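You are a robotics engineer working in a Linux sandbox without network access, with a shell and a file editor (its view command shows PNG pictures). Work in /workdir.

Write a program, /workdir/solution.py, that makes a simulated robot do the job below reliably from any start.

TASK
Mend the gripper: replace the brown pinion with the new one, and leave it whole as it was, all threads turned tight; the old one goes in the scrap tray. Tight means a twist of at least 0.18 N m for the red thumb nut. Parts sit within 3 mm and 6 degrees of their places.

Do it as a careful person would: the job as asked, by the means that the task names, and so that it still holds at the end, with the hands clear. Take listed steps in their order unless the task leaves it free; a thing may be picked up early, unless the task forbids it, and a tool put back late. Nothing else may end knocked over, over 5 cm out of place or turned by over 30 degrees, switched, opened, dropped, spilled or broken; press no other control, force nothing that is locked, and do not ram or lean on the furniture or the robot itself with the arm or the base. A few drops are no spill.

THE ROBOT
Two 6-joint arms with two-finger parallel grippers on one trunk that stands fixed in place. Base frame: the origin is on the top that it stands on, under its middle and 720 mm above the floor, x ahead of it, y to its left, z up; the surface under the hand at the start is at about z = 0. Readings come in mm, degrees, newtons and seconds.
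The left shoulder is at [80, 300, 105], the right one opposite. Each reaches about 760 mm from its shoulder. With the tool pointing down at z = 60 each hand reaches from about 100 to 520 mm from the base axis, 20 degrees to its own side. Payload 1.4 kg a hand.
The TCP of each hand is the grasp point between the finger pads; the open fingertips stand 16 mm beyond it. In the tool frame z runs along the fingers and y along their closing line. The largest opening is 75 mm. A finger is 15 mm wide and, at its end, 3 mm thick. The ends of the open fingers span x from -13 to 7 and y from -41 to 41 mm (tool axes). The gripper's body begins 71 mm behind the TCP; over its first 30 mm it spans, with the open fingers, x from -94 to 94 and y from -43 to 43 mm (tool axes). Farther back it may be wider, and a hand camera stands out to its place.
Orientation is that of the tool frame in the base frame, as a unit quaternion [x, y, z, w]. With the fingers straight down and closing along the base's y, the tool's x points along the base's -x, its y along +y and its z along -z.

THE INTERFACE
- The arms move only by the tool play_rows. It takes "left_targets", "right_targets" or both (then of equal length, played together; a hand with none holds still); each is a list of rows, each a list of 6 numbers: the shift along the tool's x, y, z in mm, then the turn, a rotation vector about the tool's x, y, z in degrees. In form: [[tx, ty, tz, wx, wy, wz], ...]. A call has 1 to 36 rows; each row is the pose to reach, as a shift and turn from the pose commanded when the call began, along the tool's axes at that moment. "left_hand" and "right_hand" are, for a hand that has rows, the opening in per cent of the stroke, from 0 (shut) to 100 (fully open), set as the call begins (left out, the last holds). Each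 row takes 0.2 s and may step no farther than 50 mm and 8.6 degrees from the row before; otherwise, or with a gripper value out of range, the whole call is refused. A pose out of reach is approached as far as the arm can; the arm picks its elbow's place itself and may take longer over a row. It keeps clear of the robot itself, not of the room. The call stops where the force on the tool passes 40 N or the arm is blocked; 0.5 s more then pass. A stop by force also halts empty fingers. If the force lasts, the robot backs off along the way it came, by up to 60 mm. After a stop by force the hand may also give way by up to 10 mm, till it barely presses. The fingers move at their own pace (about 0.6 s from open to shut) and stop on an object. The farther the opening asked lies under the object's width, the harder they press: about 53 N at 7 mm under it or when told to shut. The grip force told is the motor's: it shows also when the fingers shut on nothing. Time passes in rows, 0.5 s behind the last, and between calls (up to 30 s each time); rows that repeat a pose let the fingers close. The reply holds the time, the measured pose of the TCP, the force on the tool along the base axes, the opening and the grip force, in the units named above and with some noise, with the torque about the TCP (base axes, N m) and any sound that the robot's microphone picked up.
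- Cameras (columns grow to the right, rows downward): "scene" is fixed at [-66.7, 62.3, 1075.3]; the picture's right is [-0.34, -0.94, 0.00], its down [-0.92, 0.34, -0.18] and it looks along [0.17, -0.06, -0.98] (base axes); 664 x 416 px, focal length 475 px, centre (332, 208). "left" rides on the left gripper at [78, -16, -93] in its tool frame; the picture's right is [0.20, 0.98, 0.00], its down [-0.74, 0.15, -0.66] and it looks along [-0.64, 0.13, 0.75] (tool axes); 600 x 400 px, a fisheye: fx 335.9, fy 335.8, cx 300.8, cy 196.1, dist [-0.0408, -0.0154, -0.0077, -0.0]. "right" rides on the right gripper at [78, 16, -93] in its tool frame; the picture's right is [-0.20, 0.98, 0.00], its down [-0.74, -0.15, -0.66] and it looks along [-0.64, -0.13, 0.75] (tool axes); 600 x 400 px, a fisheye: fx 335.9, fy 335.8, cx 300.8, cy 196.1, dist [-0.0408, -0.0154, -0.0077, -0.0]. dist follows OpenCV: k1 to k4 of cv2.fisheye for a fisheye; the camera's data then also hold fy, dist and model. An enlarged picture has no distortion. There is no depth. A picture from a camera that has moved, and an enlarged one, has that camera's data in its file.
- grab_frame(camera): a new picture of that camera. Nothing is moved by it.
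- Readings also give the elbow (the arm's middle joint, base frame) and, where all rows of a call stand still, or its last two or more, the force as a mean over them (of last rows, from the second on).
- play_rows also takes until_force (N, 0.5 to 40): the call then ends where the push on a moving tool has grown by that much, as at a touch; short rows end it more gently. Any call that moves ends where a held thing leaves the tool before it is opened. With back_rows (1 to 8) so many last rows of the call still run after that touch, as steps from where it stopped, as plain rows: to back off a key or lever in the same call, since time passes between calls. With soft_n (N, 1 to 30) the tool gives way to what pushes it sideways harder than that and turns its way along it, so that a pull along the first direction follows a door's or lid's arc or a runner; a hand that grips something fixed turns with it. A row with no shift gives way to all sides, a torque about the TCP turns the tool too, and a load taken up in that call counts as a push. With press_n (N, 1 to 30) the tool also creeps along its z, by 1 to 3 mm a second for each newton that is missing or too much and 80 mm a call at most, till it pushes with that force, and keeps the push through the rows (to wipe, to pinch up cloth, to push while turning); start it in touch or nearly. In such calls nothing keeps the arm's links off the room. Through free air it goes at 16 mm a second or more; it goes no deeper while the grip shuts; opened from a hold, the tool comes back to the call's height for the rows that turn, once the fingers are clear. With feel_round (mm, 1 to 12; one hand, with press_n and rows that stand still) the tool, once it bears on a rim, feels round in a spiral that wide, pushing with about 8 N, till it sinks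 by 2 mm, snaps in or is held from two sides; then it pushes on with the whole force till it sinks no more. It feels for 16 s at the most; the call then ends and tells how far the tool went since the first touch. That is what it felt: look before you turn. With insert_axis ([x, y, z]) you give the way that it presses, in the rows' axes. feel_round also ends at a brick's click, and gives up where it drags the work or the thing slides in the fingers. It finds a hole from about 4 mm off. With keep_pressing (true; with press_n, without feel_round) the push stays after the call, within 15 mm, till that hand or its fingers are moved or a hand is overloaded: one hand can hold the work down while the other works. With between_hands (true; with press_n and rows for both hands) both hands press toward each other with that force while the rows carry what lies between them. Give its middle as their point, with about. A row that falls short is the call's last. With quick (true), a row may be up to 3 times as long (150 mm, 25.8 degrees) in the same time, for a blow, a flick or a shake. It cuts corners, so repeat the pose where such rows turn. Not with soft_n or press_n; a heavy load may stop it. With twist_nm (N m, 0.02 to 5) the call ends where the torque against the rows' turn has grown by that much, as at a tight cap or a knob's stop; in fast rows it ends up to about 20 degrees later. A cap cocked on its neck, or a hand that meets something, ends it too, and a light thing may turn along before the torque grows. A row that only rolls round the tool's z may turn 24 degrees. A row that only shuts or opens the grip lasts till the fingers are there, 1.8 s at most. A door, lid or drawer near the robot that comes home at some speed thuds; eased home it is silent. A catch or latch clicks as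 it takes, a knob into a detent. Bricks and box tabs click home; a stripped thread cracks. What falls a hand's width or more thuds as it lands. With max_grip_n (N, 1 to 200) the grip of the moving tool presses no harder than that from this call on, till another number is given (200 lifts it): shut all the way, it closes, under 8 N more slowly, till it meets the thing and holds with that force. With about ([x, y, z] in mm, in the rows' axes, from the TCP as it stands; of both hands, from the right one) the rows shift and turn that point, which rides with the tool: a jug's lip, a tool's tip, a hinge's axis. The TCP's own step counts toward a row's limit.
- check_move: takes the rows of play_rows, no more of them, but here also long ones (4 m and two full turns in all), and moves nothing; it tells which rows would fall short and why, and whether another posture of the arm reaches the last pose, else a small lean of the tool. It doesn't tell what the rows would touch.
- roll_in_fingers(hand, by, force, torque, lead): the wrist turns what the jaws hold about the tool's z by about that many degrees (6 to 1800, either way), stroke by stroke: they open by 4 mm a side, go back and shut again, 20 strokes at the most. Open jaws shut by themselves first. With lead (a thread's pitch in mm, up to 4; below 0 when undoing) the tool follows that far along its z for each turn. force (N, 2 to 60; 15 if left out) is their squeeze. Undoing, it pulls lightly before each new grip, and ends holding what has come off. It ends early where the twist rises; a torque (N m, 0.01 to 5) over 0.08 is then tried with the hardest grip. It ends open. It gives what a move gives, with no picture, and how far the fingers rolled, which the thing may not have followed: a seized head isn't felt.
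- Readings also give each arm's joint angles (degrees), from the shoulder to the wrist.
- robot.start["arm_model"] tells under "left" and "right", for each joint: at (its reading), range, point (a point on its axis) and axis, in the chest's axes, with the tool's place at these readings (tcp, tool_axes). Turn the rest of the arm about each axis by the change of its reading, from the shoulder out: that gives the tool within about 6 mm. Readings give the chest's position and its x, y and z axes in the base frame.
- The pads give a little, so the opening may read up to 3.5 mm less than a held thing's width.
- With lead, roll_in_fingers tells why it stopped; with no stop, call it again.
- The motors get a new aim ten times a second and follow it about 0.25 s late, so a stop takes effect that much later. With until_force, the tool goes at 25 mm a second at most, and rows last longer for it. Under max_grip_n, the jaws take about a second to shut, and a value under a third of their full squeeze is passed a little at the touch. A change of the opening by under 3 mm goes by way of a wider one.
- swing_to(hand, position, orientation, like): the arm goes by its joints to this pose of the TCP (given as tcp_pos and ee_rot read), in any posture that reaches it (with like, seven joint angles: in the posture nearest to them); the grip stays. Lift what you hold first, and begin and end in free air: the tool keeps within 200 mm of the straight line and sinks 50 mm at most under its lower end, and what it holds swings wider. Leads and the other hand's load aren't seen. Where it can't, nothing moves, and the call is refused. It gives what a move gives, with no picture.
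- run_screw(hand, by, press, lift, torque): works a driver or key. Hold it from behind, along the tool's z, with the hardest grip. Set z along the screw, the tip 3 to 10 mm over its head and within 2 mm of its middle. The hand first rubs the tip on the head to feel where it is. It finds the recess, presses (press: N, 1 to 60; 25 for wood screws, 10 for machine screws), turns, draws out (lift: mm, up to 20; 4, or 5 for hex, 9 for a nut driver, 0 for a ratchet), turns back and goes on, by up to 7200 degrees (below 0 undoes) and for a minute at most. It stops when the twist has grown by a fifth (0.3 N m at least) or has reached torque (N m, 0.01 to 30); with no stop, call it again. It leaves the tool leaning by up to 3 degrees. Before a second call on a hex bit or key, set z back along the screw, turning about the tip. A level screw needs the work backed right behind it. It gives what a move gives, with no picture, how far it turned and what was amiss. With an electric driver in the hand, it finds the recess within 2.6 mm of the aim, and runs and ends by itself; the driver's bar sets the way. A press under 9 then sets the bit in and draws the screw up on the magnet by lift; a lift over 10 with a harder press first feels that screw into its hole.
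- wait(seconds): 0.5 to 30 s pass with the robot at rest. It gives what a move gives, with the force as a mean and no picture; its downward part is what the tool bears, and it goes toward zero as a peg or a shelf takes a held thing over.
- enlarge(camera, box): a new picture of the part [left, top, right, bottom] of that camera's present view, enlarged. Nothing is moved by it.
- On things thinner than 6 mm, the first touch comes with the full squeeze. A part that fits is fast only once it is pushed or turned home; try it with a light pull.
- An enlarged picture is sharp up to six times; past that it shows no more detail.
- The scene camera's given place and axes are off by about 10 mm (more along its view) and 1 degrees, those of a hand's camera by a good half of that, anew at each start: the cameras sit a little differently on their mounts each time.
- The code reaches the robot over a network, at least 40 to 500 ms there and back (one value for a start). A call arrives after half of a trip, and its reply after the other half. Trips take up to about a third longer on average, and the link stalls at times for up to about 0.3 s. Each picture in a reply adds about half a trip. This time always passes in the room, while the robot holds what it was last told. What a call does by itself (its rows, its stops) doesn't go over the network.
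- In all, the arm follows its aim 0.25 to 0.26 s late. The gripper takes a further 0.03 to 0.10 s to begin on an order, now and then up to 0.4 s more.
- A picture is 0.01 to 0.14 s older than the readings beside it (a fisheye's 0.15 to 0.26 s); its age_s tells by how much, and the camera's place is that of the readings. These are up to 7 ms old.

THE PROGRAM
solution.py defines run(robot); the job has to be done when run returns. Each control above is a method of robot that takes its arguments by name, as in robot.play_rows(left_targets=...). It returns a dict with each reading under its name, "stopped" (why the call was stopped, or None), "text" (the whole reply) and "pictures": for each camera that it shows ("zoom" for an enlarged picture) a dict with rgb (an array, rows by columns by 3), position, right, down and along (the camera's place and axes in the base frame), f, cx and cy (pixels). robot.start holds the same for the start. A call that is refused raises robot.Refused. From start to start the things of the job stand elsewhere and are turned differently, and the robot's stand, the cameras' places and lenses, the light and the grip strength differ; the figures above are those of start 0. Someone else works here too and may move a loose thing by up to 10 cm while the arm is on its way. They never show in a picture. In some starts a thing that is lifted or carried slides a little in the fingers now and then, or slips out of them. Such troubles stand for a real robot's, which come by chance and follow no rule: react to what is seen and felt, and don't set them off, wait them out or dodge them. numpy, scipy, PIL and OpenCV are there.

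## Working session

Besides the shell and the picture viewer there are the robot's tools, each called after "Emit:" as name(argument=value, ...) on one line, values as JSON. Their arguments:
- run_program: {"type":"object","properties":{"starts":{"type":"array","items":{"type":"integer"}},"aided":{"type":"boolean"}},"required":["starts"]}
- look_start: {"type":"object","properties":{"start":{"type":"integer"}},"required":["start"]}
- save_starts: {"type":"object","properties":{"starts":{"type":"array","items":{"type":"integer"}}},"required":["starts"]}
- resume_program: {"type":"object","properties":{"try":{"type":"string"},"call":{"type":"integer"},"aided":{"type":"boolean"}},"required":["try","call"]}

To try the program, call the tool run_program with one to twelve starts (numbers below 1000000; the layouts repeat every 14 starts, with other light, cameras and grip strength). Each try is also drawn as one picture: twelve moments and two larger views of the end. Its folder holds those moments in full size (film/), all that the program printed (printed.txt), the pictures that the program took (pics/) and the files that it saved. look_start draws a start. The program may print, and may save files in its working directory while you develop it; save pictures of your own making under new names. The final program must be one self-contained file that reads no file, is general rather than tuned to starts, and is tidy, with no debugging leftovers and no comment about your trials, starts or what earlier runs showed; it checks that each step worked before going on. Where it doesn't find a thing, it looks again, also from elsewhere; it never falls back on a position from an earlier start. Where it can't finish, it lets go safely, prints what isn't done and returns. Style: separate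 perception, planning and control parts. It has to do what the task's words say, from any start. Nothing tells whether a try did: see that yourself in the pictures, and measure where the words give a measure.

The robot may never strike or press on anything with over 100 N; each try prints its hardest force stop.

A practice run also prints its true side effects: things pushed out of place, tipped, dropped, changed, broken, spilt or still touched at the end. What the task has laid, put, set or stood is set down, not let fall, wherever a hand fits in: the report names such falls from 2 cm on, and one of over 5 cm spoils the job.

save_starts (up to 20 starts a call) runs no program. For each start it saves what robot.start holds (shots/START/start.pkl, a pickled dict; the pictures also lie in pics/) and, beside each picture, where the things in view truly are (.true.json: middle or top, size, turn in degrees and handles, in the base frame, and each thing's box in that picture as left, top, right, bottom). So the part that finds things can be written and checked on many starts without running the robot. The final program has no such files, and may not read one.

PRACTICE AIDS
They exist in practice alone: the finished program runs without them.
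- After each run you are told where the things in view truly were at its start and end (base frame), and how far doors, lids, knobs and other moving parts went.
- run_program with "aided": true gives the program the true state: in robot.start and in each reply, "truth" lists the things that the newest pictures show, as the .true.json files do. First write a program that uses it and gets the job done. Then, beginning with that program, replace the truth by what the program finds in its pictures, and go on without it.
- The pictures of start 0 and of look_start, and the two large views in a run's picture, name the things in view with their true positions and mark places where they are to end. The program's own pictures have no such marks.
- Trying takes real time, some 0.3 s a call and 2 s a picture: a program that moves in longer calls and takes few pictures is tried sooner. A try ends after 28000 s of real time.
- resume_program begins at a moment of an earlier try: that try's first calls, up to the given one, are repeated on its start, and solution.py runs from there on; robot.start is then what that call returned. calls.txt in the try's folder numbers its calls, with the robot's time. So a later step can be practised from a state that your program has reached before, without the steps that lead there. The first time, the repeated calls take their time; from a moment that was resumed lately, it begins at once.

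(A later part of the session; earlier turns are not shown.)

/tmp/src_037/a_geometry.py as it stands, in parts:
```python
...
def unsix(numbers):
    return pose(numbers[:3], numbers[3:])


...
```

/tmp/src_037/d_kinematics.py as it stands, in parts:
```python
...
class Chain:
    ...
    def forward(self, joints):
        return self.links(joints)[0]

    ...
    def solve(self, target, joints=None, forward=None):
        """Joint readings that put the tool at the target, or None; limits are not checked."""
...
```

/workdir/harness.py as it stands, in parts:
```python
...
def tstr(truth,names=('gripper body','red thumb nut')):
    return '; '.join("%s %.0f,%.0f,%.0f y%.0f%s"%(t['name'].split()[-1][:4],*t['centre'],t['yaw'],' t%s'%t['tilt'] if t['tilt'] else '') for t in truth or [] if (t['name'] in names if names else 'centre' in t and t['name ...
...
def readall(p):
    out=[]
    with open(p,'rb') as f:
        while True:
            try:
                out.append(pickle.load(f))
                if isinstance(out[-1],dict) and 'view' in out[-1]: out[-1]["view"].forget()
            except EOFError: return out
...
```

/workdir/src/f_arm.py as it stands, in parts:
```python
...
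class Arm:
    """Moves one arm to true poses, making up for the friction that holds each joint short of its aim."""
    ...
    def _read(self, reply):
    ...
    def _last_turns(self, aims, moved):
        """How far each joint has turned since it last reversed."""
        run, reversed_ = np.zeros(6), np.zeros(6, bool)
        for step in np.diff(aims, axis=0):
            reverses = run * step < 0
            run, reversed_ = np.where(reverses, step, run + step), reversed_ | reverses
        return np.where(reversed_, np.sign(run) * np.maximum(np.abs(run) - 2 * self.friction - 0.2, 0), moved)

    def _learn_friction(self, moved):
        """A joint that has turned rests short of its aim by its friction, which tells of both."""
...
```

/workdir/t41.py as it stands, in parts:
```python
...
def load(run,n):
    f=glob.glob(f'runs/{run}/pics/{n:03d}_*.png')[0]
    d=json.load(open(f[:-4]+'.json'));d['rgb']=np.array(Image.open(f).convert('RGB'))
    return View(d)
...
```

```bash
cd /workdir && cat src/b_parts.py; sed -n 1,200p src/h_looking.py
```

```text
from a_geometry import *  # DEV


# =============================================================================
# The parts. The gripper's frame has its origin on the bench under the pinion, x toward a stud.
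# =============================================================================

FLOOR = 28.0
SHAFT_TOP = 38.0
RIM = 44.95
STUD_X = 58.0
STUD_TOP = 61.0
PINION_HEIGHT = 9.7
JAW_HEIGHT = 47.85
COVER_FOOT = 45.0
COVER_TOP = 53.0
NUT_HEIGHT = 31.8
PAD = 11.0      # along the tool's z, the middle of the fingertips' hold
TRAY_FLOOR = 4.0


@functools.lru_cache(maxsize=64)
def finger_shape(opening):
    """The robot's two fingers, in the tool frame."""
    shape = Shape()
    sections = (((-5.95, 0.13, 14.4), (5.6, 0.13, 14.4), (5.6, 2.9, 14.4), (-5.95, 2.2, 14.4)),
                ((-22.5, 0.36, -5), (5.7, 1.49, -12.6), (5.7, 7.66, -12.6), (-22.5, 4, -5)),
                ((-50.8, 2.39, -36), (5.9, 2.96, -42), (5.9, 19.8, -42), (-50.8, 8, -36)))
    for side in (1, -1):
        rings = [((np.array(ring) + (0, opening / 2, 0)) * (1, side, 1))[::side] for ring in sections]
        shape.add_loft(rings[1], rings[0], rims="u")
        shape.add_loft(rings[2], rings[1], rims="")
    shape.sharp[:] = False
    return shape


@functools.lru_cache(maxsize=64)
def finger_points(opening):
    return finger_shape(opening).outline(4)


def hand_shape(opening):
    """The fingers with the carriage behind them."""
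    carriage = Shape()
    carriage.add_block(-60, 6, -62, 62, -100, -50)
    return finger_shape(opening) + carriage


@functools.lru_cache(maxsize=64)
def hand_points(opening):
    """Points on the underside of the hand, its camera and the wrist, in the tool frame."""
    rail = [(x, y, -71) for x in (-94, -60, -25, 10) for y in (-85, -50, -17, 17, 50, 85)]
    camera = [(x, y, -75) for x in (60, 95) for y in (-30, 0, 30)]
    wrist = [at_height(circle(65, -44, count=8), z) for z in (-170, -240)]
    return np.vstack([finger_shape(opening).corners, rail, camera, *wrist])


def nut_shape():
    shape = Shape()
    angles = np.arange(48) * 2 * np.pi / 48
    radius = 12.18 + 0.76 * np.cos(8 * angles)
    shape.add_prism(np.c_[radius * np.cos(angles), radius * np.sin(angles)], 21.25, NUT_HEIGHT, solid=False)
    shape.add_prism(circle(11.9, count=12), 21.25, NUT_HEIGHT, rims="", sides=False)
    shape.add_rim(circle(3.32), NUT_HEIGHT)
    shape.add_prism(circle(7.41), 0, 21.25, rims="l")
    return shape


def cover_shape():
    shape = Shape()
    shape.add_prism(rounded(69.08, 29.03, 5.2), 0.4, 7.6, solid=False)
    shape.add_rim(rectangle(-41.27, 41.27, -10.41, 10.41), 7.6)
    for side in (1, -1):
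        shape.add_block(-66, 66, side * 10.41, side * 29.03, 0.4, 7.6)
        shape.add_block(side * 41.27, side * 69.08, -26, 26, 0.4, 7.6)
        shape.add_box(-37.86, 37.86, side * 17.89, side * 21.98, 7.6, 16.23, rims="u")
        shape.add_rim(circle(3.7, side * STUD_X, count=16), 7.6)
    return shape


def body_shape():
    shape = Shape()
    shape.add_box(-70.1, 70.1, -32.05, 32.05, 22.9, RIM, solid=False)
    shape.add_block(-70, 70, -31.5, 31.5, 23.4, FLOOR)
    shape.add_prism(rounded(48, 27.8, 4), 2, 22.9, rims="l")
    shape.add_rim(rectangle(-42, 42, -29.8, 29.8), RIM)
    shape.add_rim(rectangle(-40.4, 40.4, -28.4, 28.4), 42.9)
    for side in (1, -1):
        end_wall = ((40.4, FLOOR), (40.4, 42.9), (42, RIM), (70.1, RIM), (70.1, FLOOR))
        side_wall = ((28.4, FLOOR), (28.4, 42.9), (29.8, RIM), (32.05, RIM), (32.05, FLOOR))
        shape.add_solid(np.array([(side * x, y, z) for x, z in end_wall for y in (-32.05, 32.05)]))
        shape.add_solid(np.array([(x, side * y, z) for y, z in side_wall for x in (-45, 45)]))
        shape.add_box(side * 33.6, side * 40.3, -12.25, 12.25, FLOOR, 35.3, rims="u")
        shape.add_prism(circle(3.05, side * STUD_X, count=16), RIM, STUD_TOP - 1, rims="")
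        shape.add_prism(circle(2.0, side * STUD_X, count=16), STUD_TOP - 1, STUD_TOP, rims="u", sides=False)
    foot, shoulder, tip = (at_height(rectangle(-half, half, -half, half), z)
                           for half, z in ((4, FLOOR), (4, 35.5), (3.06, SHAFT_TOP)))
    shape.add_loft(foot, shoulder, rims="l")
    shape.add_loft(shoulder, tip)
    return shape


def pinion_shape():
    shape = Shape()
    tooth = np.array([(11.8, -1.89), (15, -1.67), (17.38, -0.64), (17.38, 0.64), (15, 1.67), (11.8, 1.89)])
    teeth = [apply(flat(yaw=30 * i), at_height(tooth, 0))[:, :2] for i in range(12)]
    for outline in teeth + [circle(11.8, count=12)]:
        shape.add_prism(outline, 0, PINION_HEIGHT, rims="", sides=False)
    shape.add_prism(np.vstack(teeth), 0, PINION_HEIGHT, solid=False)
    shape.add_rim(rectangle(-4.32, 4.32, -4.32, 4.32), PINION_HEIGHT)
    return shape


def jaw_shape():
    """A jaw, with the pinion's axis as its origin when it stands fully open."""
    shape = Shape()
    shape.add_box(-39.75, 15.3, 13.22, 28.1, 10.3, 16.25)
    shape.add_box(-39.75, 15.3, 18, 28.1, 0, 10.3, rims="l")
    shape.add_block(-39.75, -30.1, 8, 14, 10.5, 16.25)
    foot, knee, top = (at_height(rectangle(x, -30.13, -6.03, 9.08), z)
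                       for x, z in ((-39.75, 10.5), (-39.75, 24.4), (-34.8, JAW_HEIGHT)))
    shape.add_loft(foot, knee, rims="l")
    shape.add_loft(knee, top, rims="u")
    pad = np.array([(-30.13, y, z) for y, z in rectangle(-5.05, 8.14, 27.8, 47.55)])
    shape.add_edges(pad, np.roll(pad, -1, 0), (1.0, 0, 0), (1.0, 0, 0))
    return shape


def tray_shape():
    shape = Shape()
    shape.add_prism(rounded(65, 45, 11), 0, 28, solid=False)
    for side in (1, -1):
        shape.add_block(-55, 55, side * 42, side * 45, 0, 28)
        shape.add_block(side * 62, side * 65, -35, 35, 0, 28)
    return shape


def leaflet_shape():
    """The stand that shows how the gripper is built: x points back from the middle of its front edge."""
    shape = Shape()
    shape.add_solid(np.array([(x, y, z) for x, z in ((0, 0), (135, 265), (193, 0)) for y in (-210, 210)]))
    return shape


def pinches(middle, direction, width, cost=0.0):
    """Tool poses all round a line along which the fingertips can close on a thing, each with its width and cost."""
    line = facing(middle, np.array(direction, float)) @ pose(turn=(90, 0, 0))
    return [(line @ pose(turn=(0, roll, 0)) @ flat(0, 0, -PAD, flip), width, cost)
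            for roll in np.arange(0, 360, 7.5) for flip in (0, 180)]


def pinches_round(height, angles, width):
    """The same across something round."""
    return [pinch for angle in angles for pinch in pinches((0, 0, height), flat(yaw=angle)[:3, 0], width)]


def pinches_aslant(half, height, angle, cost):
    """The same across the long edges of a plate that is tilted by an angle."""
    side, line = np.sign(angle), pose(turn=(angle, 0, 0))[:3, 1]
    width = 2 * (half * line[1] + height * abs(line[2]))
    return pinches((0, side * half, height) - side * line * width / 2, line, width, cost)


class Kind:
    """A sort of thing. A patch of one of its colours lies at that height and spans about that size."""

    def __init__(self, shape, period, colours, face, size, width=0.0, spare=0.0, grips=(), catches=(), other_grips=()):
        self.shape, self.period = shape, period     # it looks the same after a turn by its period
        self.turns = range(0, 360, period)
        self.colours, self.face, self.size = colours.split(), face, size
        self.tints = self.colours   # all that may show on it, the most telling last
        self.width = width          # between the fingers
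        self.spare = spare          # opening beyond the width, on the fingers' way round it
        self.opening = width + spare
        self.grips = grips          # tool poses in the thing's frame that serve in the gripper too
        self.catches = catches      # heights over its seat at which it meets something on the way in
        self.other_grips = other_grips      # with their widths and costs, for however it lies
        self.middle = (shape.corners.max(0) + shape.corners.min(0)) / 2
        self.radius = np.linalg.norm(shape.corners - self.middle, axis=1).max()
        self.filling = np.random.default_rng(0).permutation(shape.filling(self.radius / 18))[:2000]

    def nearest(self, placed, other):
        """Of the poses that look like the first, the one that is turned least from the other."""
        return min((placed @ flat(yaw=turn) for turn in range(0, 360, self.period)),
                   key=lambda turned: angle_between(turned, other))


LEAFLET = leaflet_shape()
BODY = Kind(body_shape(), 180, "grey dark", 40, (144, 72))
BODY.tints = ["sheen", "grey", "dark"]
TRAY = Kind(tray_shape(), 180, "red", 22, (132, 92))
NUT = Kind(nut_shape(), 45, "red", 28, (27, 25), 24, 18,
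           [hand_at(0, 0, 36, yaw) for yaw in range(0, 360, 15)], (2.0,),
           pinches_round(26.5, range(0, 180, 15), 24))
NUT.tints = ["yellow", "brown", "red"]
COVER = Kind(cover_shape(), 180, "grey white", 8, (140, 62), 45, 9,
             [hand_at(0, 0, 24.5, yaw) for yaw in (0, 180)], (30.5, 15.9),
             pinches((0, 0, 13), (0, 1, 0), 45) + pinches((0, 0, 4), (0, 1, 0), 58, 2)
             + pinches((0, 19.9, 13.5), (0, 1, 0), 4.1, 6) + pinches((0, -19.9, 13.5), (0, 1, 0), 4.1, 6)
             + pinches_aslant(29, 4, 14, 5) + pinches_aslant(29, 4, -14, 5)
             + pinches((0, 20, 8.3), (0, 0, 1), 16, 9) + pinches((0, -20, 8.3), (0, 0, 1), 16, 9))
COVER.turns = [0]   # it goes back the way round that it was
COVER.tints = ["sheen", "grey", "light"]
JAW = Kind(jaw_shape(), 360, "yellow", 20, (60, 40), 14.5, 13.5,
           [hand_at(-34, 1.5, 48.4, yaw) for yaw in (180, 0)], (16.7, 9.6),
           pinches((-34, 1.5, 37.4), (0, 1, 0), 14.5) + pinches((-35, 1.5, 24), (0, 1, 0), 14.5, 2)
           + pinches((-12, 20.6, 11), (0, 1, 0), 14.5, 4) + pinches((-12, 22, 8.1), (0, 0, 1), 16, 6)
           + pinches((-12.2, 21, 10), (1, 0, 0), 55, 8) + pinches((-35, 1.5, 21), (1, 0, 0), 9, 10))
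NEW_PINION, OLD_PINION = (Kind(pinion_shape(), 90, colour, 8, (36, 34), 34, 9,
                               [hand_at(0, 0, 16.8, yaw) for yaw in (75, 105, 255, 285)], (9.8,),
                               pinches_round(PINION_HEIGHT / 2, range(15, 180, 30), 34))
                          for colour in ("white", "brown"))
NEW_PINION.tints = ["grey", "light"]
from g_planning import *  # DEV
from harness import trace  # DEV


# =============================================================================
# Control: looking with the hand's camera
# =============================================================================

class Eye:
    """Takes the pictures and keeps the site up to date with what they show."""

    GOOD, SURE = 0.52, 0.68     # scores: the least of a shape that is truly there, and one that no wrong fit gets
    HIGH_UP, OTHER_WAY = (-30.0, 100, 84, 62, 90), (-20.0, 95, 80, 118, -90)     # all joints but the first

    def __init__(self, arm, site):
        self.arm, self.site = arm, site

    def whole(self):
        arm = self.arm
        return Sight(arm.snap(), arm.calibration, arm.joints, arm.play, arm.opening)

    def sweep(self, stance=HIGH_UP, bearings=(0, 35, -35, -70, -105, -140)):
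        """Look down on the bench from high up, all round the arm's foot."""
        arm, sights = self.arm, []
        for bearing in bearings:
            arm.swing(np.array([bearing, *stance], float))
            sights.append(self.whole())
            trace(self, sights[-1].view, 'sweep', sight=sights[-1])  # DEV
        return sights

    def screen(self, without=None):
        """All that may hide a thing, in the camera's frame."""
        arm, held = self.arm, self.site.held
        shape = hand_shape(arm.opening)
        if held not in (None, without):
            shape = shape + held.shape.placed(held.in_hand)
        shape = shape.placed(arm.tool)
        for other in self.site.standing(without):
            if np.linalg.norm(other.corners.mean(0)[:2] - arm.tool[:2, 3]) < 160:
                shape = shape + other
        return shape.placed(inverse(arm.camera))

    def check_fingers(self, opening):
        """Learn where the camera sits on the hand; False if the fingers don't show clearly."""
        arm = self.arm
        arm.grip(opening)
        arm.pause()
        fingers = finger_shape(arm.opening)
        view = arm.snap(apply(arm.tool, fingers.corners[fingers.corners[:, 2] > -30] * (1, 1.2, 1) + (8, 0, 0)))
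        placed = inverse(arm.calibration.mount())
        fit = max((fit_shape(view, fingers, placed @ flat(x, y, z), spread=(9, 9, 9, 0.7, 0.7, 0.7),
                             reaches=(30, 20, 14, 10, 7, 5, 3, 2, 2))
                   for x in (-8, 0, 8) for y in (-8, 0, 8) for z in (-6, 6)), key=lambda fit: fit.score)
        trace(self, view, 'fingers', [(fingers, fit)])  # DEV
        if fit.score > 0.75:
            arm.calibration.learn_fingers(fit)
        return fit.score > 0.75

    def traces(self, part, view):
        arm = self.arm
        hand = hand_shape(arm.opening).placed(inverse(arm.calibration.mount()))
        return Traces(self.site, part, view, arm.camera, hand)

    def fit_anyhow(self, part, screen):
        """Fit a loose part that may have tumbled, in the last picture; None if it leaves no trace there."""
        site, traces, to_camera = self.site, self.traces(part, self.view), inverse(self.arm.camera)
        camera, (x, y, z) = self.arm.camera[:3, 3], apply(part.pose, part.kind.middle)
        behind = camera + (camera[2] - part.kind.middle[2]) / max(camera[2] - z, 30) * ((x, y, z) - camera)
        place, guesses = traces.place(flat(*behind), 60), []
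        if place is not None:
            middle, drop = apply(to_camera @ place, (0, 0, part.kind.middle[2])), camera[2] - part.kind.middle[2]
            for ground in (0, 20, 45, 65) if distance(place, site.body.pose) < 140 else (0, 15):
                guesses += traces.guesses(middle * (1 - ground / drop))
        if distance(part.pose, site.body.pose) < 50 + abs(part.seat[0, 3]):
            for height in np.arange(0, part.kind.catches[0] + 8, 6):
                over_seat = to_camera @ site.body.pose @ flat(z=height) @ part.seat
                guesses += search_shape(self.view, part.shape, over_seat, screen, 15, (-10, 0, 10), 2)
        return traces.fit(guesses, screen) if guesses else None

    def close_look(self, thing, span=14.0, again=False):
        """Measure a thing that is about where it is thought to be; False if it isn't there."""
        arm, site, kind, shape = self.arm, self.site, thing.kind, self.site.shape_of(thing)
        corners = apply(thing.pose, shape.corners)
        self.view = view = arm.snap(np.vstack([corners + (x, y, 0) for x, y in circle(span, count=4)]))
        screen = self.screen(thing)
        turns = (0, 15, 30) if kind is NUT else (-10, -5, 0, 5, 10)
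        fit = identify(view, kind, shape, inverse(arm.camera) @ thing.pose, screen, span, turns, (8, 8, 5, 2, 2, 8))
        trace(self, view, 'close ' + thing.name, [(shape, fit)], thing.pose)  # DEV
        if thing.seat is None:
            merit = fit.score * min(fit.count / 30, 1)
        else:
            merit = merit_of(view, kind, fit, screen)
            other = self.fit_anyhow(thing, screen) if merit < self.SURE else None
            if other is not None and merit_of(view, kind, other, screen) > max(merit, self.GOOD + 0.02) + 0.03:
                fit, merit = other, merit_of(view, kind, other, screen)
                trace(self, view, 'anyhow ' + thing.name, [(shape, fit)], thing.pose)  # DEV
        note('   merit %.2f colour %.2f' % (merit, colour_share(view, kind, fit.placed, screen)))  # DEV
        if merit < self.GOOD:
            return False
        thing.pose = kind.nearest(self.grounded(thing, fit, screen, again), thing.pose)
        if thing is site.body and site.home is None:
            site.home = thing.pose
        return True

    def grounded(self, thing, fit, screen, again):
        """The pose from a fit, made surer by what the thing rests on; a level one also tells the arm's errors."""
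        arm, site, shape = self.arm, self.site, self.site.shape_of(thing)
        seen, level = arm.camera @ fit.placed, None
        floor = TRAY_FLOOR if thing.seat is not None and site.in_tray(seen[:3, 3]) else 0
        if tilt_of(seen) < 10 and (floor or thing is site.tray):
            level = flat(z=floor) @ levelled(seen)
        elif thing is site.body or (tilt_of(seen) < 10 and seen[2, 3] < 22):
            level = arm.calibration.learn_thing(arm.joints, arm.play, fit, 1 if thing is site.body else 5, again)
        if level is not None:
            spread, prior = (5, 5, 1, 0.3, 0.3, 5), inverse(arm.camera) @ level
            return arm.camera @ fit_shape(self.view, shape, fit.placed, screen, spread, prior, (2, 2)).placed
        gap, sight = apply(seen, shape.corners)[:, 2].min() - floor, seen[:3, 3] - arm.camera[:3, 3]
        return pose(-sight * gap / sight[2]) @ seen if gap < 5 else seen

    def in_view(self, part):
        """Whether enough of a part should show in the last picture to measure it."""
        placed = inverse(self.arm.camera) @ self.site.pose_of(part)
        return len(visible_edges(self.view, part.shape, placed, self.screen(part))[0]) > 40

    def measure_fitted(self, part):
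        """Measure, in the last picture, how a part sits in the gripper; False if it isn't there."""
        body = inverse(self.arm.camera) @ self.site.body.pose
        screen = self.screen(part)
        if part.kind is NUT:
            for slack in (0.15, 0.7):
                fit = max((fit_shape(self.view, part.shape, body @ part.seat @ flat(0, 0, rise, turn), screen,
                                     (slack, slack, 2, 2 * slack, 2 * slack, 15), reaches=(5, 3.5, 2.5, 2))
                           for rise in np.arange(0, 8, 1.2) for turn in (0, 15, 30)), key=lambda fit: fit.score)
                if fit.score > self.GOOD + 0.1:
                    break
        else:
            fit = locate_shape(self.view, part.shape, body @ part.fitted, screen, 3, (0,), (2, 2, 3, 2, 2, 8))
            off = six(inverse(body @ part.seat) @ fit.placed)
            if abs(off[2]) < 1.8 and np.abs(off[3:5]).max() < 3.5:     # it is down, which tells its depth
                fit = fit_shape(self.view, part.shape, fit.placed, screen, (3, 3, 0.15, 0.4, 0.4, 8),
                                body @ part.seat @ flat(*off[:2], 0, off[5]), (2, 2))
        trace(self, self.view, 'fitted ' + part.name, [(part.shape, fit)], self.site.body.pose @ part.seat)  # DEV
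        if fit.score < self.GOOD:
            return False
        part.fitted = inverse(body) @ fit.placed
        return True

    def measure_held(self, part, fresh=True):
        """Measure how a part sits in the fingers; False if it doesn't show there."""
        arm = self.arm
        if fresh:
            self.view = arm.snap(apply(arm.tool @ part.in_hand, part.shape.corners * 1.2))
        mount = arm.calibration.mount()
        screen = hand_shape(arm.opening + 1).placed(inverse(mount))
        turns, spread = (-15, 0, 15) if part.kind is NUT else (-5, 0, 5), (3, 3, 3, 3, 3, 6)
        fit = locate_shape(self.view, part.shape, inverse(mount) @ part.in_hand, screen, 5, turns, spread)
        trace(self, self.view, 'held ' + part.name, [(part.shape, fit)], arm.tool @ part.in_hand)  # DEV
        if fit.score < self.GOOD + 0.05:    # it may have slid or swung
            guesses = [inverse(mount) @ pose((0, 0, PAD + sunk), (0, swung, 0)) @ flat(z=-PAD) @ part.in_hand
                       for sunk in (0, 4) for swung in (0, 10, -10, 22, -22)]
            fits = [locate_shape(self.view, part.shape, guess, screen, 5, turns, spread) for guess in guesses]
            traces = self.traces(part, self.view)
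            fits.append(traces.fit(traces.guesses(apply(guesses[0], part.kind.middle)), screen))
            fit = max([fit] + [other for other in fits if self.between_pads(part, mount @ other.placed)],
                      key=lambda other: other.score * min(other.count / 40, 1))
            trace(self, self.view, 'slid ' + part.name, [(part.shape, fit)], arm.tool @ part.in_hand)  # DEV
        if fit.score >= self.GOOD:
            part.in_hand = part.kind.nearest(mount @ fit.placed, part.in_hand)
        return fit.score >= self.GOOD

    def between_pads(self, part, in_hand):
        """Whether a part in this pose would be held by both fingertips."""
        points = apply(in_hand, part.kind.filling)
        pads = [(0, side * self.arm.opening / 2, PAD - 3) for side in (1, -1)]
        return all(np.linalg.norm(points - pad, axis=1).min() < 11 for pad in pads)

    def track_body(self, without=None, fresh=True):
        """Bring the gripper's pose up to date from what shows of it; False if that isn't where it was."""
        arm, body, shape = self.arm, self.site.body, self.site.assembly(without)
        if fresh:
            points, held = apply(body.pose, shape.corners[shape.corners[:, 2] > 20]), self.site.held
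            if held:
                points = np.vstack([points, apply(arm.tool @ held.in_hand, held.shape.corners)])
            self.view = arm.snap(points)
        screen = self.screen(body)
        if without is not None and without.fitted is not None:
            screen = screen + without.shape.placed(inverse(arm.camera) @ body.pose @ without.fitted)
        for span, turns, least in ((4, (-2, 0, 2), self.GOOD - 0.07), (16, range(-15, 16, 3), self.GOOD)):
            fit = locate_shape(self.view, shape, inverse(arm.camera) @ body.pose, screen, span, turns,
                               spread=(2, 2, 1, 0.4, 0.4, 2))
            trace(self, self.view, 'track', [(shape, fit)], body.pose)  # DEV
            if fit.score >= least and fit.count >= 40:
                body.pose = arm.camera @ fit.placed
                return True
        return False
```

```bash
cd /workdir && grep -n -B12 -A6 "setback" runs/041_start155/log.txt | cut -c1-240 | head -90
```

```text
358-   pick cover tilt 0 lean 22 slant 22 width 45 [ 4.21  0.   23.16]
359-  #527 close cover s0.70 n459 [-1.06  0.39 -0.87  0.73  0.27 -0.08]
360-   merit 0.70 colour 0.91
361-   surprise 4
362-   close_on [-0.86 -0.34 -0.84 -0.21 -0.29 -0.38]
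363-  #533 held cover s0.70 n371 [ 0.64 -0.36  0.31  0.02  0.13  0.18]
364-   #534 check_move None ["left hand would fall short: row 5, 6, 7 (row 5: the arm would meet the robot's body; short by 9.0 mm and 0.0 degrees; no clear posture reaches the last pose from here; it does with the tool turned by [-7.0, 12.
365-   #535 check_move None ['every row is in reach']
366-   parking cover [170.  80.] yaw 116 cost 141 stance 0 lean 22
367-  #539 held cover s0.21 n354 [-3.11  0.54  0.22 -0.74 -0.61  0.66]
368-  #539 slid cover s0.68 n287 [  3.02   0.21  -0.25   0.49 -13.73  -0.01]
369-   #542 play_rows None ["left hand out of reach, approached as far as the arm can: row 1 (row 1: the arm would meet the robot's body; short by 7.0 mm and 1.0 degrees)"]
370:!! setback put in the cover | the arm stopped (out of reach) | body 301,205,31 y-161; pini 301,205,33 y-73; jaw 316,199,52 y-160; jaw 286,212,52 y19; cove 166,89,18 y117; nut 285,90,16 y151; nut 311,313,16 y-157; tray 193,362,14 y-91
371-== #542 t784 real1179 cpu72 mem218 put in the cover | body 301,205,31 y-161; pini 301,205,33 y-73; jaw 316,199,52 y-160; jaw 286,212,52 y19; cove 166,89,18 y117; nut 285,90,16 y151; nut 311,313,16 y-157; tray 193,362,14 y-91
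372-   #545 check_move None ['every row is in reach']
373-== #546 t789 real1183 cpu72 mem218 put in the cover | body 301,205,31 y-161; pini 301,205,33 y-73; jaw 316,199,52 y-160; jaw 286,212,52 y19; cove 167,89,42 y117 t1; nut 285,90,16 y151; nut 311,313,16 y-157; tray 193,362,14 y-91
374-   #547 check_move None ["left hand would fall short: row 2, 3 (row 2: the arm would meet the robot's body; short by 9.0 mm and 0.0 degrees; no clear posture reaches the last pose from here; it does with the tool turned by [-6.0, 11.0, 
375-   #548 check_move None ['every row is in reach']
376-   parking cover [185.  65.] yaw 118 cost 152 stance 0 lean 36
377-  #550 held cover s0.73 n231 [ 0.03  0.01  0.02  0.02  0.09 -0.01]
378-   touch at 0.9 doubt 1.4 [-0.3 -0.3  2.3]
379-  #560 close cover s0.76 n356 [ 0.65  0.14  0.94  0.2  -0.05  0.05]
380-   merit 0.76 colour 0.90
381-   surprise 1
382-== #560 t802 real1202 cpu73 mem218 put in the cover | body 301,205,31 y-161; pini 301,205,33 y-73; jaw 316,199,52 y-160; jaw 286,212,52 y19; cove 183,73,8 y119; nut 285,90,16 y151; nut 311,313,16 y-157; tray 193,362,14 y-91
383-   #561 check_move None ["left hand would fall short: row 2, 3, 4, 5 (row 2: the arm would meet the robot's body; short by 41.0 mm and 0.0 degrees; another posture of the arm reaches the last pose)"]
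384:!! setback put in the cover | the cover's seat is out of reach | body 301,205,31 y-161; pini 301,205,33 y-73; jaw 316,199,52 y-160; jaw 286,212,52 y19; cove 183,73,8 y119; nut 285,90,16 y151; nut 311,313,16 y-157; tray 193,362,14 y-91
385-== #561 t802 real1203 cpu73 mem218 put in the cover | body 301,205,31 y-161; pini 301,205,33 y-73; jaw 316,199,52 y-160; jaw 286,212,52 y19; cove 183,73,8 y119; nut 285,90,16 y151; nut 311,313,16 y-157; tray 193,362,14 y-91
386-   #563 check_move None ['every row is in reach']
387-   #565 check_move None ['every row is in reach']
388-  #567 close cover s0.88 n397 [ 0.52 -1.97 -0.23  0.57 -0.12  0.34]
389-   merit 0.88 colour 0.94
390-   surprise 2
```

```bash
cd /workdir && sed -n 397,432p runs/041_start148/log.txt | cut -c1-200; sed -n 600,625p runs/041_start148/log.txt | cut -c1-200
```

```text
!! setback put in the thumb nut | the fingers missed the nut | body 180,-121,31 y-95; pini 180,-121,33 y174; jaw 192,-110,52 y-94; jaw 168,-132,52 y86; cove 181,-121,53 y-95; nut 270,-98,16 y-115; nut
== #639 t1234 real1700 cpu67 mem190 put in the thumb nut | body 180,-121,31 y-95; pini 180,-121,33 y174; jaw 192,-110,52 y-94; jaw 168,-132,52 y86; cove 181,-121,53 y-95; nut 270,-98,16 y-115; nut 175
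   #641 check_move None ['every row is in reach']
   #643 check_move None ['right hand would fall short: row 1, 2, 3, 4, 5 (row 1: joint 4 at its end (1 is at the shoulder); short by 19.0 mm and 12.0 degrees; no clear posture reaches the last pose fr
   #644 check_move None ['right hand would fall short: row 1, 2, 3 (row 1: joint 4 at its end (1 is at the shoulder); short by 16.0 mm and 12.0 degrees; another posture of the arm reaches the last pos
   #645 check_move None ['right hand would fall short: row 1, 2, 3, 4 (row 1: joint 4 at its end (1 is at the shoulder); short by 22.0 mm and 12.0 degrees; another posture of the arm reaches the last 
   #646 check_move None ['right hand would fall short: row 1, 2, 3 (row 1: joint 4 at its end (1 is at the shoulder); short by 14.0 mm and 12.0 degrees; another posture of the arm reaches the last pos
   #647 check_move None ['right hand would fall short: row 1, 2, 3, 4, 5 (row 1: joint 4 at its end (1 is at the shoulder); short by 25.0 mm and 14.0 degrees; no clear posture reaches the last pose fr
   #648 check_move None ['right hand would fall short: row 1, 2 (row 1: joint 4 at its end (1 is at the shoulder); short by 10.0 mm and 9.0 degrees; another posture of the arm reaches the last pose)']
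   #649 check_move None ['right hand would fall short: row 1, 2, 3 (row 1: joint 4 at its end (1 is at the shoulder); short by 11.0 mm and 12.0 degrees; another posture of the arm reaches the last pos
   #650 check_move None ['right hand would fall short: row 1, 2, 3 (row 1: joint 4 at its end (1 is at the shoulder); short by 9.0 mm and 12.0 degrees; another posture of the arm reaches the last pose
   #651 check_move None ['right hand would fall short: row 1, 2 (row 1: joint 4 at its end (1 is at the shoulder); short by 8.0 mm and 9.0 degrees; another posture of the arm reaches the last pose)']
  #652 close gripper s0.13 n730 [-1.84 -0.5   0.16 -0.06  0.65 -1.26]
   merit 0.13 colour 0.52
  #653 close gripper s0.14 n808 [-24.39  24.35   0.88  -0.91  -0.96   0.49]
   merit 0.14 colour 0.39
   spot gripper 0.22 s0.22 n498 g1.00 [ 197.43 -150.8     2.48]
   spot gripper 0.59 s0.59 n489 g1.00 [ 166.21 -125.44   -1.83]
   spot gripper 0.60 s0.60 n486 g1.00 [ 166.2  -125.46   -1.83]
   spot gripper 0.37 s0.37 n469 g1.00 [ 171.28 -124.93   -2.97]
   #655 check_move None ['right hand would fall short: row 1, 2, 3, 4, 5 (row 1: joint 4 at its end (1 is at the shoulder); short by 26.0 mm and 16.0 degrees; no clear posture reaches the last pose fr
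   #656 check_move None ['right hand would fall short: row 1, 2, 3, 4 (row 1: joint 4 at its end (1 is at the shoulder); short by 23.0 mm and 16.0 degrees; another posture of the arm reaches the last 
   #657 check_move None ['right hand would fall short: row 1, 2, 3 (row 1: joint 4 at its end (1 is at the shoulder); short by 20.0 mm and 16.0 degrees; another posture of the arm reaches the last pos
   #658 check_move None ['right hand would fall short: row 1, 2, 3 (row 1: joint 4 at its end (1 is at the shoulder); short by 18.0 mm and 16.0 degrees; another posture of the arm reaches the last pos
   #659 check_move None ['right hand would fall short: row 1, 2, 3, 4 (row 1: joint 4 at its end (1 is at the shoulder); short by 16.0 mm and 16.0 degrees; another posture of the arm reaches the last 
   #660 check_move None ['right hand would fall short: row 1, 2, 3 (row 1: joint 4 at its end (1 is at the shoulder); short by 14.0 mm and 15.0 degrees; another posture of the arm reaches the last pos
  #661 close thumb nut s0.82 n140 [-1.26 -1.81  2.56 -0.26  0.36 14.07]
   merit 0.82 colour 0.93
   found thumb nut [ 160.76 -184.49   55.56] tilt 0 off seat [-1.26 -1.81  2.56 -0.26  0.36 14.07] body 180,-127,31 y-97; pini 180,-127,33 y170; jaw 193,-116,52 y-97; jaw 168,-136,52 y83; cove 181,-12
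== #661 t1238 real1728 cpu71 mem198 put in the thumb nut | body 180,-127,31 y-97; pini 180,-127,33 y170; jaw 193,-116,52 y-97; jaw 168,-136,52 y83; cove 181,-126,53 y-97; nut 270,-98,16 y-115; nut 173
   #662 check_move None ['every row is in reach']
   #663 play_rows None ['right hand out of reach, approached as far as the arm can: row 1 (row 1: joint 4 at its end (1 is at the shoulder); short by 8.0 mm and 4.0 degrees)']
!! setback put in the thumb nut | the arm stopped (out of reach) | body 180,-127,31 y-97; pini 180,-127,33 y170; jaw 193,-116,52 y-97; jaw 168,-136,52 y83; cove 181,-126,53 y-97; nut 270,-98,16 y-115;
== #663 t1254 real1729 cpu72 mem198 put in the thumb nut | body 180,-127,31 y-97; pini 180,-127,33 y170; jaw 193,-116,52 y-97; jaw 168,-136,52 y83; cove 181,-126,53 y-97; nut 270,-98,16 y-115; nut 173
   #664 check_move None ['every row is in reach']
  #666 close gripper s0.60 n786 [ 0.28 -3.52  1.39 -0.09  0.3  -0.06]
   press -93 twist 0.26 j6 lead 3.03 [-3.  -3.6 25. ] [-0.5, -0.03, 0.31] [-0.68 -1.69  2.28 -0.27 -0.08] body 181,-124,31 y-97; nut 270,-98,16 y-115; nut 174,-182,69 y-167
  #856 track s0.62 n706 [ 0.12 -0.69  0.48 -0.32 -0.24 -0.15]
   press -96 twist 0.38 j6 lead 3.37 [-1.2 -6.3 25. ] [-0.31, 0.25, 0.43] [-0.62 -1.66  2.32 -0.31 -0.1 ] body 181,-124,31 y-97; nut 270,-98,16 y-115; nut 174,-182,69 y-170
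   press -100 twist 0.39 j6 lead 3.68 [-3.2 -5.8 24.3] [-0.39, 0.11, 0.44] [-0.64 -1.57  1.98 -0.43 -0.12] body 181,-124,31 y-97; nut 270,-98,16 y-115; nut 174,-182,69 y-173
  #859 track s0.59 n792 [ 0.09 -0.1  -0.   -0.19 -0.07 -0.09]
   press -104 twist 0.46 j6 lead 3.98 [-1.7 -7.1 23. ] [-0.28, 0.3, 0.51] [-0.57 -1.63  1.76 -0.58 -0.03] body 181,-124,31 y-97; nut 270,-98,16 y-115; nut 174,-182,69 y-176
   #864 check_move None ['every row is in reach']
  #866 close gripper s0.59 n806 [-0.91  1.05  1.09  1.29  0.12  0.51]
   merit 0.59 colour 0.72
   surprise 4
  #867 track s0.65 n789 [ 0.11 -0.28 -0.12 -0.24 -0.08  0.01]
  #867 fitted thumb nut s0.48 n101 [-0.29  0.44 -1.08 -0.65 -0.46  9.4 ]
!! setback put in the thumb nut | the nut doesn't show on its stud | body 181,-124,31 y-97; pini 181,-124,33 y170; jaw 194,-114,52 y-97; jaw 169,-134,52 y83; cove 182,-124,53 y-97; nut 270,-98,16 y-11
== #867 t1577 real2479 cpu113 mem198 put in the thumb nut | body 181,-124,31 y-97; pini 181,-124,33 y170; jaw 194,-114,52 y-97; jaw 169,-134,52 y83; cove 182,-124,53 y-97; nut 270,-98,16 y-115; nut 17
   #868 check_move None ['every row is in reach']
  #870 close gripper s0.59 n785 [ 3.01 -1.5  -0.75 -0.83 -0.63  0.06]
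   merit 0.59 colour 0.72
   surprise 81
   #871 check_move None ['every row is in reach']
  #873 close thumb nut s0.96 n115 [-1.52  1.66 -1.55  0.3   0.28 11.34]
   merit 0.96 colour 0.99
   found thumb nut [ 160.85 -180.65   51.22] tilt 0 off seat [-1.52  1.66 -1.55  0.3   0.28 11.34] body 181,-124,31 y-97; pini 181,-124,33 y170; jaw 194,-114,52 y-97; jaw 169,-134,52 y83; cove 182,-12
== #873 t1586 real2488 cpu115 mem198 put in the thumb nut | body 181,-124,31 y-97; pini 181,-124,33 y170; jaw 194,-114,52 y-97; jaw 169,-134,52 y83; cove 182,-124,53 y-97; nut 270,-98,16 y-115; nut 17
   #874 check_move None ['every row is in reach']
  #876 close gripper s0.70 n764 [-2.44  1.09  0.92  1.21  1.1  -0.27]
   merit 0.70 colour 0.72
```

```bash
cd /workdir && cat > /tmp/q.py <<'E'
import sys; sys.path.insert(0,'/workdir')
from harness import *
for n,k,a,r in readall('runs/041_start148/calls.pkl'):
    if 639<=n<=666:
        rows=a.get('right_targets')
        if 'time' in r and k=='play_rows':
            print(n,k,'t%.1f'%r['time'],len(rows) if rows else '',{x:y for x,y in a.items() if 'targets' not in x},np.array(r['right_tcp_pos']),np.array(r['right_joint angles']),'F',r['right_force'],'w',r['right_gripper_width'],tstr(r.get('truth')))
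            print('     rows',np.array(rows)[[0,-1]].round(1).tolist())
        elif k=='check_move': print(n,k,np.array(rows).round(0).tolist()[:3],r['text'][:400] if n in(641,643,662) else '')
E
python /tmp/q.py | cut -c1-620; sed -n 1,110p src/d_kinematics.py
```

```text
639 play_rows t1233.5 2 {} [ 169.3 -155.7   99.5] [ 66.1 -22.4   0.  128.2  74.6  89.3 -98.4] F [0.7, 1.3, 2.0] w 0.0 body 180,-121,31 y-95; nut 270,-98,16 y-115; nut 175,-179,72 y53
     rows [[0.0, 0.0, 0.0, 0.0, 0.0, 0.0], [0.0, 0.0, 0.0, 0.0, 0.0, 0.0]]
640 play_rows t1235.7 6 {} [ 161.  -174.5  108.1] [ 66.1 -22.2   0.  126.2  81.6  89.2 -98.6] F [0.0, 0.6, -0.9] w 0.0 body 180,-127,31 y-97; nut 270,-98,16 y-115; nut 173,-184,72 y52
     rows [[-3.0, 16.1, -4.4, -3.8, -0.6, -0.1], [-2.2, 15.9, -14.4, -3.7, -0.5, -0.1]]
641 check_move [[1.0, 1.0, -17.0, -1.0, 0.0, 0.0]] every row is in reach
642 play_rows t1237.6 2 {} [ 161.1 -178.8  128.2] [ 66.2 -21.8   0.  121.6  86.8  89.9 -97.7] F [0.2, -2.2, -2.0] w 0.0 body 180,-127,31 y-97; nut 270,-98,16 y-115; nut 173,-184,72 y52
     rows [[2.2, 1.2, -20.0, -0.0, 0.7, 0.3], [2.2, 1.2, -20.0, -0.0, 0.7, 0.3]]
643 check_move [[-6.0, 25.0, -6.0, -1.0, -0.0, 19.0], [-14.0, 33.0, -15.0, 3.0, -1.0, 38.0], [-26.0, 38.0, -24.0, 6.0, -3.0, 57.0]] right hand would fall short: row 1, 2, 3, 4, 5 (row 1: joint 4 at its end (1 is at the shoulder); short by 19.0 mm and 12.0 degrees; no clear posture reaches the last pose from here; it does with the tool turned by [14.0, 6.0, 1.0] degrees about the base axes)
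644 check_move [[-6.0, 21.0, -6.0, -1.0, -0.0, 19.0], [-13.0, 25.0, -15.0, 3.0, -1.0, 38.0], [-25.0, 26.0, -24.0, 6.0, -3.0, 57.0]] 
645 check_move [[-6.0, 29.0, -7.0, 1.0, -0.0, 19.0], [-14.0, 40.0, -17.0, 7.0, -2.0, 38.0], [-27.0, 50.0, -26.0, 12.0, -6.0, 57.0]] 
646 check_move [[-5.0, 18.0, -6.0, -2.0, -0.0, 19.0], [-13.0, 18.0, -15.0, 1.0, -1.0, 38.0], [-24.0, 15.0, -24.0, 3.0, -2.0, 57.0]] 
647 check_move [[-6.0, 33.0, -9.0, 3.0, -1.0, 19.0], [-14.0, 49.0, -20.0, 10.0, -4.0, 39.0], [-26.0, 63.0, -28.0, 17.0, -10.0, 57.0]] 
648 check_move [[-5.0, 14.0, -6.0, -2.0, -0.0, 19.0], [-12.0, 10.0, -16.0, 1.0, -1.0, 38.0], [-23.0, 3.0, -25.0, 3.0, -2.0, 57.0]] 
649 check_move [[-5.0, 10.0, -7.0, -3.0, 0.0, 19.0], [-11.0, 3.0, -18.0, -1.0, -0.0, 38.0], [-22.0, -8.0, -27.0, 1.0, -1.0, 57.0]] 
650 check_move [[-4.0, 7.0, -8.0, -3.0, 0.0, 19.0], [-11.0, -5.0, -20.0, -1.0, -0.0, 38.0], [-21.0, -20.0, -29.0, 1.0, -1.0, 57.0]] 
651 check_move [[-4.0, 3.0, -10.0, -3.0, 0.0, 19.0], [-10.0, -13.0, -22.0, -1.0, -0.0, 38.0], [-20.0, -31.0, -32.0, 1.0, -1.0, 57.0]] 
655 check_move [[3.0, 34.0, -10.0, 2.0, -1.0, 23.0], [1.0, 52.0, -22.0, 9.0, -3.0, 46.0], [-6.0, 67.0, -32.0, 16.0, -6.0, 69.0]] 
656 check_move [[3.0, 31.0, -9.0, 1.0, -0.0, 23.0], [3.0, 45.0, -20.0, 7.0, -2.0, 46.0], [-3.0, 55.0, -30.0, 13.0, -5.0, 69.0]] 
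657 check_move [[3.0, 27.0, -8.0, 0.0, -0.0, 23.0], [4.0, 37.0, -19.0, 5.0, -2.0, 46.0], [1.0, 44.0, -29.0, 10.0, -4.0, 69.0]] 
658 check_move [[4.0, 24.0, -8.0, -1.0, -0.0, 23.0], [6.0, 30.0, -18.0, 3.0, -1.0, 46.0], [4.0, 33.0, -28.0, 7.0, -3.0, 69.0]] 
659 check_move [[5.0, 20.0, -8.0, -2.0, -0.0, 23.0], [8.0, 23.0, -19.0, 1.0, -1.0, 46.0], [7.0, 22.0, -29.0, 4.0, -2.0, 69.0]] 
660 check_move [[5.0, 16.0, -8.0, -2.0, -0.0, 23.0], [9.0, 16.0, -20.0, 1.0, -1.0, 46.0], [11.0, 11.0, -30.0, 4.0, -2.0, 69.0]] 
662 check_move [[4.0, 22.0, 3.0, -3.0, -0.0, 22.0], [6.0, 26.0, 3.0, -1.0, -0.0, 45.0], [5.0, 26.0, 3.0, 1.0, -1.0, 67.0]] every row is in reach
663 play_rows t1254.4 19 {'right_hand': 56.0} [ 160.2 -182.4  127.6] [ 66.2 -21.    0.  121.5  87.3  90.1 -94.3] F [0.5, -0.1, 0.2] w 42.3 body 180,-127,31 y-97; nut 270,-98,16 y-115; nut 173,-184,72 y52
     rows [[-0.4, 14.3, 2.7, -3.5, -0.5, 6.7], [2.3, 7.7, 3.6, 3.5, -4.7, 112.8]]
664 check_move [[2.0, 11.0, -10.0, 5.0, -1.0, 21.0], [-1.0, 21.0, -18.0, 10.0, -4.0, 41.0], [-8.0, 28.0, -26.0, 14.0, -8.0, 62.0]] 
665 play_rows t1259.7 18 {'right_hand': 86.66666666666667} [ 125.9 -199.4  177.6] [ 55.6 -36.5   0.  116.1  83.6  88.7  -1.5] F [-1.6, 0.4, -2.6] w 65.5 body 180,-127,31 y-97; nut 270,-98,16 y-115; nut 173,-184,72 y52
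     rows [[1.0, 1.0, -5.8, 2.7, -0.5, 6.6], [-28.6, 28.1, -48.9, 21.2, -21.6, 101.9]]
from c_view import *  # DEV
from harness import note  # DEV


# =============================================================================
# Perception: where the hand truly is
# =============================================================================

CAMERA_MOUNT = {"left": unsix([77.44, -16.01, -93.68, -34.356, -27.953, 74.608]),
                "right": unsix([77.5, 16.08, -93.1, -29.414, -36.272, 96.869])}
FISHEYE_SIZE = np.array([600, 400])


class Chain:
    """The kinematics of one arm, in terms of its six joint readings."""

    def __init__(self, start, side):
        model = start["arm_model"][side]
        chest = np.eye(4)
        chest[:3, :3], chest[:3, 3] = np.array(start["chest axes"]).T, start["chest position"]
        self.used = [i for i, axis in enumerate(model["axis"]) if any(axis)]
        self.rest = np.array(model["at"])[self.used]
        self.limits = np.array(model["range"])[self.used]
        self.points = apply(chest, np.array(model["point"])[self.used])
        self.axes = unit(np.array(model["axis"])[self.used] @ chest[:3, :3].T)
        self.tool = chest @ pose(model["tcp"], Rotation.from_matrix(np.array(model["tool_axes"]).T).as_rotvec(True))
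        self.foot = self.points[0, :2]

    def links(self, joints):
        """The tool's pose, and a point on each joint's axis with its direction."""
        turns = Rotation.from_rotvec(self.axes * (joints - self.rest)[:, None], degrees=True).as_matrix()
        turn, shift = np.eye(3), np.zeros(3)
        points, axes = np.zeros((6, 3)), np.zeros((6, 3))
        for i in range(6):
            points[i], axes[i] = turn @ self.points[i] + shift, turn @ self.axes[i]
            turn = turn @ turns[i]
            shift = points[i] - turn @ self.points[i]
        carrier = np.eye(4)
        carrier[:3, :3], carrier[:3, 3] = turn, shift
        return carrier @ self.tool, points, axes

    def forward(self, joints):
        return self.links(joints)[0]

    def jacobian(self, joints, point=(0, 0, 0)):
        """Shift of a point of the tool, and the tool's turn, per degree of each joint (base axes)."""
        tool, points, axes = self.links(joints)
        return np.vstack([np.radians(np.cross(axes, apply(tool, point) - points)).T, axes.T])

    def bearing(self, position):
        x, y = np.asarray(position)[:2] - self.foot
        return float(np.degrees(np.arctan2(y, x)))

    def radius(self, position):
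        return float(np.linalg.norm(np.asarray(position)[:2] - self.foot))

    def outward(self, position):
        return np.r_[unit(np.asarray(position)[:2] - self.foot), 0]

    def solve(self, target, joints=None, forward=None):
        """Joint readings that put the tool at the target, or None; limits are not checked."""
        forward = forward or self.forward
        if joints is None:
            bearing = self.bearing(apply(target, (-44, 0, -150)))
            roll = wrap(heading_of(target) - bearing)
            joints = np.array([bearing * np.sign(self.axes[0, 2]), 10, 105, 65, 90, roll * np.sign(self.axes[5, 2])])
        for _ in range(25):
            error = difference(target, forward(joints))
            if np.abs(error).max() < 0.005:
                return joints
            jacobian = self.jacobian(joints)
            step = np.linalg.solve(jacobian.T @ jacobian + 1e-4 * np.eye(6), jacobian.T @ error)
            joints = joints + step * min(1.0, 20 / np.abs(step).max())
        return None

    def within_limits(self, joints, margin=2.0):
        return joints is not None and bool(((joints > self.limits[:, 0] + margin)
                                            & (joints < self.limits[:, 1] - margin)).all())


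def difference(target, present, point=(0, 0, 0)):
    """Shift of a point, and turn, that lead from one pose to the other (base axes)."""
    turn = Rotation.from_matrix(target[:3, :3] @ present[:3, :3].T).as_rotvec(degrees=True)
    return np.r_[apply(target, point) - apply(present, point), turn]


class Calibration:
    """A Kalman filter for the arm's errors, the camera's mount and the thing that it looks at.

    Its frame is the base frame, made level with the bench and with z = 0 on it.
    """

    STAND, OFFSET, SAG, PLAY, MOUNT, THING = (slice(0, 3), slice(3, 9), slice(9, 11), 11, slice(12, 18), slice(18, 21))
    UNEXPLAINED = np.array([0.15, 0.15, 0.15, 0.07, 0.07, 0.07])
    ABSURD = 300.0      # squared standard deviations

    def __init__(self, chain, side):
        self.chain, self.side = chain, side
        self.state = np.zeros(21)
        self.state[self.PLAY] = 0.16
        self.covariance = np.diag(np.r_[3, 0.8, 0.8, 0.01, 1, 1.5, 2.5, 3, 2, 0.3, 0.3, 0.04,
                                        7, 7, 7, 0.7, 0.7, 0.7, 1, 1, 1] ** 2)
        self.drift = np.diag(np.r_[0.1, 0.02, 0.02, 0, [0.03] * 5, [0] * 12] ** 2)

    def tool(self, joints, play=0.0, state=None):
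        """The tool's true pose; play (-1 to 1) is the way that the first joint last turned."""
        state = self.state if state is None else state
        upper_arm = np.sin(np.radians(joints[1]))
        forearm = np.cos(np.radians(joints[1] + joints[2] - 100)) - 1
        angles = joints + state[self.OFFSET]
```

```bash
cd /workdir && cat > /tmp/q.py <<'E'
import sys; sys.path.insert(0,'/workdir')
from harness import *
from f_arm import *
import glob
class R: pass
out=[]
for run in sorted(glob.glob('runs/041_start*')):
    s=int(run.split('start')[1])
    st=glob.glob(run+'/st0.pkl')
    start=None
    for p in glob.glob('shots/*/start.pkl'):
        if int(p.split('/')[1])%14==s%14: start=pickle.load(open(p,'rb'));break
    r=R();r.start=start
    arms={}
    for n,k,a,rep in readall(run+'/calls.pkl'):
        if k!='play_rows': continue
        side='left' if 'left_targets' in a else 'right'
        if side not in arms:
            arms[side]=Arm(r,side);first=True
        else: first=False
        arm=arms[side];rows=a[side+'_targets']
        base=arm.chain.forward(arm.aim);aims=[];j=arm.aim
        for row in rows:
            j2=arm.chain.solve(base@unsix(np.array(row)),j)
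            j=j if j2 is None else j2;aims.append(j)
        before=arm.joints;arm._read(rep)
        if first or rep['stopped'] or 'approached as far' in rep['text']:
            arm.aim=arm.joints.copy();arm.doubt[:,0,0]=1;arm.doubt[:,0,1]=arm.doubt[:,1,0]=0;continue
        turned=arm._last_turns([arm.aim,*aims],arm.joints-before)
        arm.aim=np.array(aims[-1]);arm.doubt[:,0,0]+=0.02**2+(0.003*np.abs(arm.joints-before).max())**2
        mv=np.abs(arm.joints-before).max()
        nut=22<arm.opening<27 and rep[side+'_gripper_force']>10
        free='max_grip_n' not in a and mv>6 and not (nut and (a.get('quick') or len(rows)<=6))
        if free:
            sl=np.c_[np.ones(6),-np.sign(turned)]
            S=np.sqrt(np.einsum('ij,ijk,ik->i',sl,arm.doubt,sl)+0.15**2)
            su=(arm.joints-arm.aim+np.sign(turned)*arm.friction)*(np.abs(turned)>0.15)
            ex=np.abs(su)-2*S
            out.append((ex.max(),s,n,int(ex.argmax()),su[ex.argmax()],S[ex.argmax()],mv,len(rows),arm.opening))
            arm._learn_friction(turned)
o=np.array(out);print(len(o),np.percentile(o[:,0],[50,90,99,99.9]))
for x in o[np.argsort(-o[:,0])][:30]: print(x)
E
time python /tmp/q.py
```

```text
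1348 [-0.21  0.31  0.97  2.29]
[  3.1  148.   635.     3.    -4.85   0.87 199.09  18.    38.2 ]
[  2.65 148.   640.     3.     3.09   0.22   6.96   6.     0.  ]
[  1.61 112.    16.     5.    -2.16   0.28  63.26  16.    75.  ]
[  1.45 161.    22.     5.     2.04   0.3   70.81  12.    74.9 ]
[  1.37 157.     6.     5.    -2.02   0.33  70.95  12.    75.  ]
[  1.31 149.   489.     2.     1.78   0.23  39.27   8.    28.2 ]
[  1.26 155.    20.     3.     1.73   0.24  34.18   7.    75.1 ]
[  1.22 148.     6.     5.    -1.88   0.33  71.15  12.    75.  ]
[   1.13  161.   1003.      0.     -1.6     0.24   38.63    6.     42.2 ]
[  1.07 148.   668.     5.     1.51   0.22  13.2    4.    65.5 ]
[  0.98 161.    15.     5.     1.53   0.27  66.09  12.    74.9 ]
[  0.97 159.     6.     4.     1.62   0.32  69.58  12.    75.  ]
[  0.97 160.    45.     5.    -1.68   0.35  70.    12.    75.1 ]
[  0.97 157.     4.     5.     1.44   0.24  36.17   7.    75.  ]
[  0.96 148.    12.     1.    -1.48   0.26  34.01   7.    75.  ]
[   0.94  148.   1075.      2.     -1.46    0.26   53.89   12.     57.5 ]
[  0.93 161.    31.     0.    -1.52   0.29  63.53  12.    74.9 ]
[  0.92 161.   484.     0.     1.38   0.23  38.49   7.    65.  ]
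[  0.91 161.    16.     2.     1.49   0.29  21.6    5.    74.9 ]
[  0.91 161.    26.     3.     1.34   0.22  34.43   7.    74.9 ]
[  0.89 161.    47.     5.     1.34   0.22  13.73   4.    74.9 ]
[   0.89  148.   1063.      3.     -1.37    0.24   47.2    13.     45.4 ]
[  0.88 160.   363.     2.    -1.38   0.25  57.43  10.    33.1 ]
[  0.87 163.     4.     5.    -1.44   0.28  34.52   7.    75.  ]
[  0.87 161.    28.     4.    -1.33   0.23  35.33   7.    74.9 ]
[  0.87 149.     6.     2.     1.52   0.33  70.48  12.    75.  ]
[  0.86 149.    15.     0.    -1.54   0.34  87.1   25.    75.  ]
[  0.81 149.   904.     0.     1.23   0.21  20.66   5.    41.6 ]
[  0.8  112.     6.     2.     1.38   0.29  70.59  12.    75.  ]
[  0.79 149.   500.     2.    -1.2    0.2    9.93   4.    14.  ]
real	0m26.352s
user	0m25.654s
sys	0m0.167s
```

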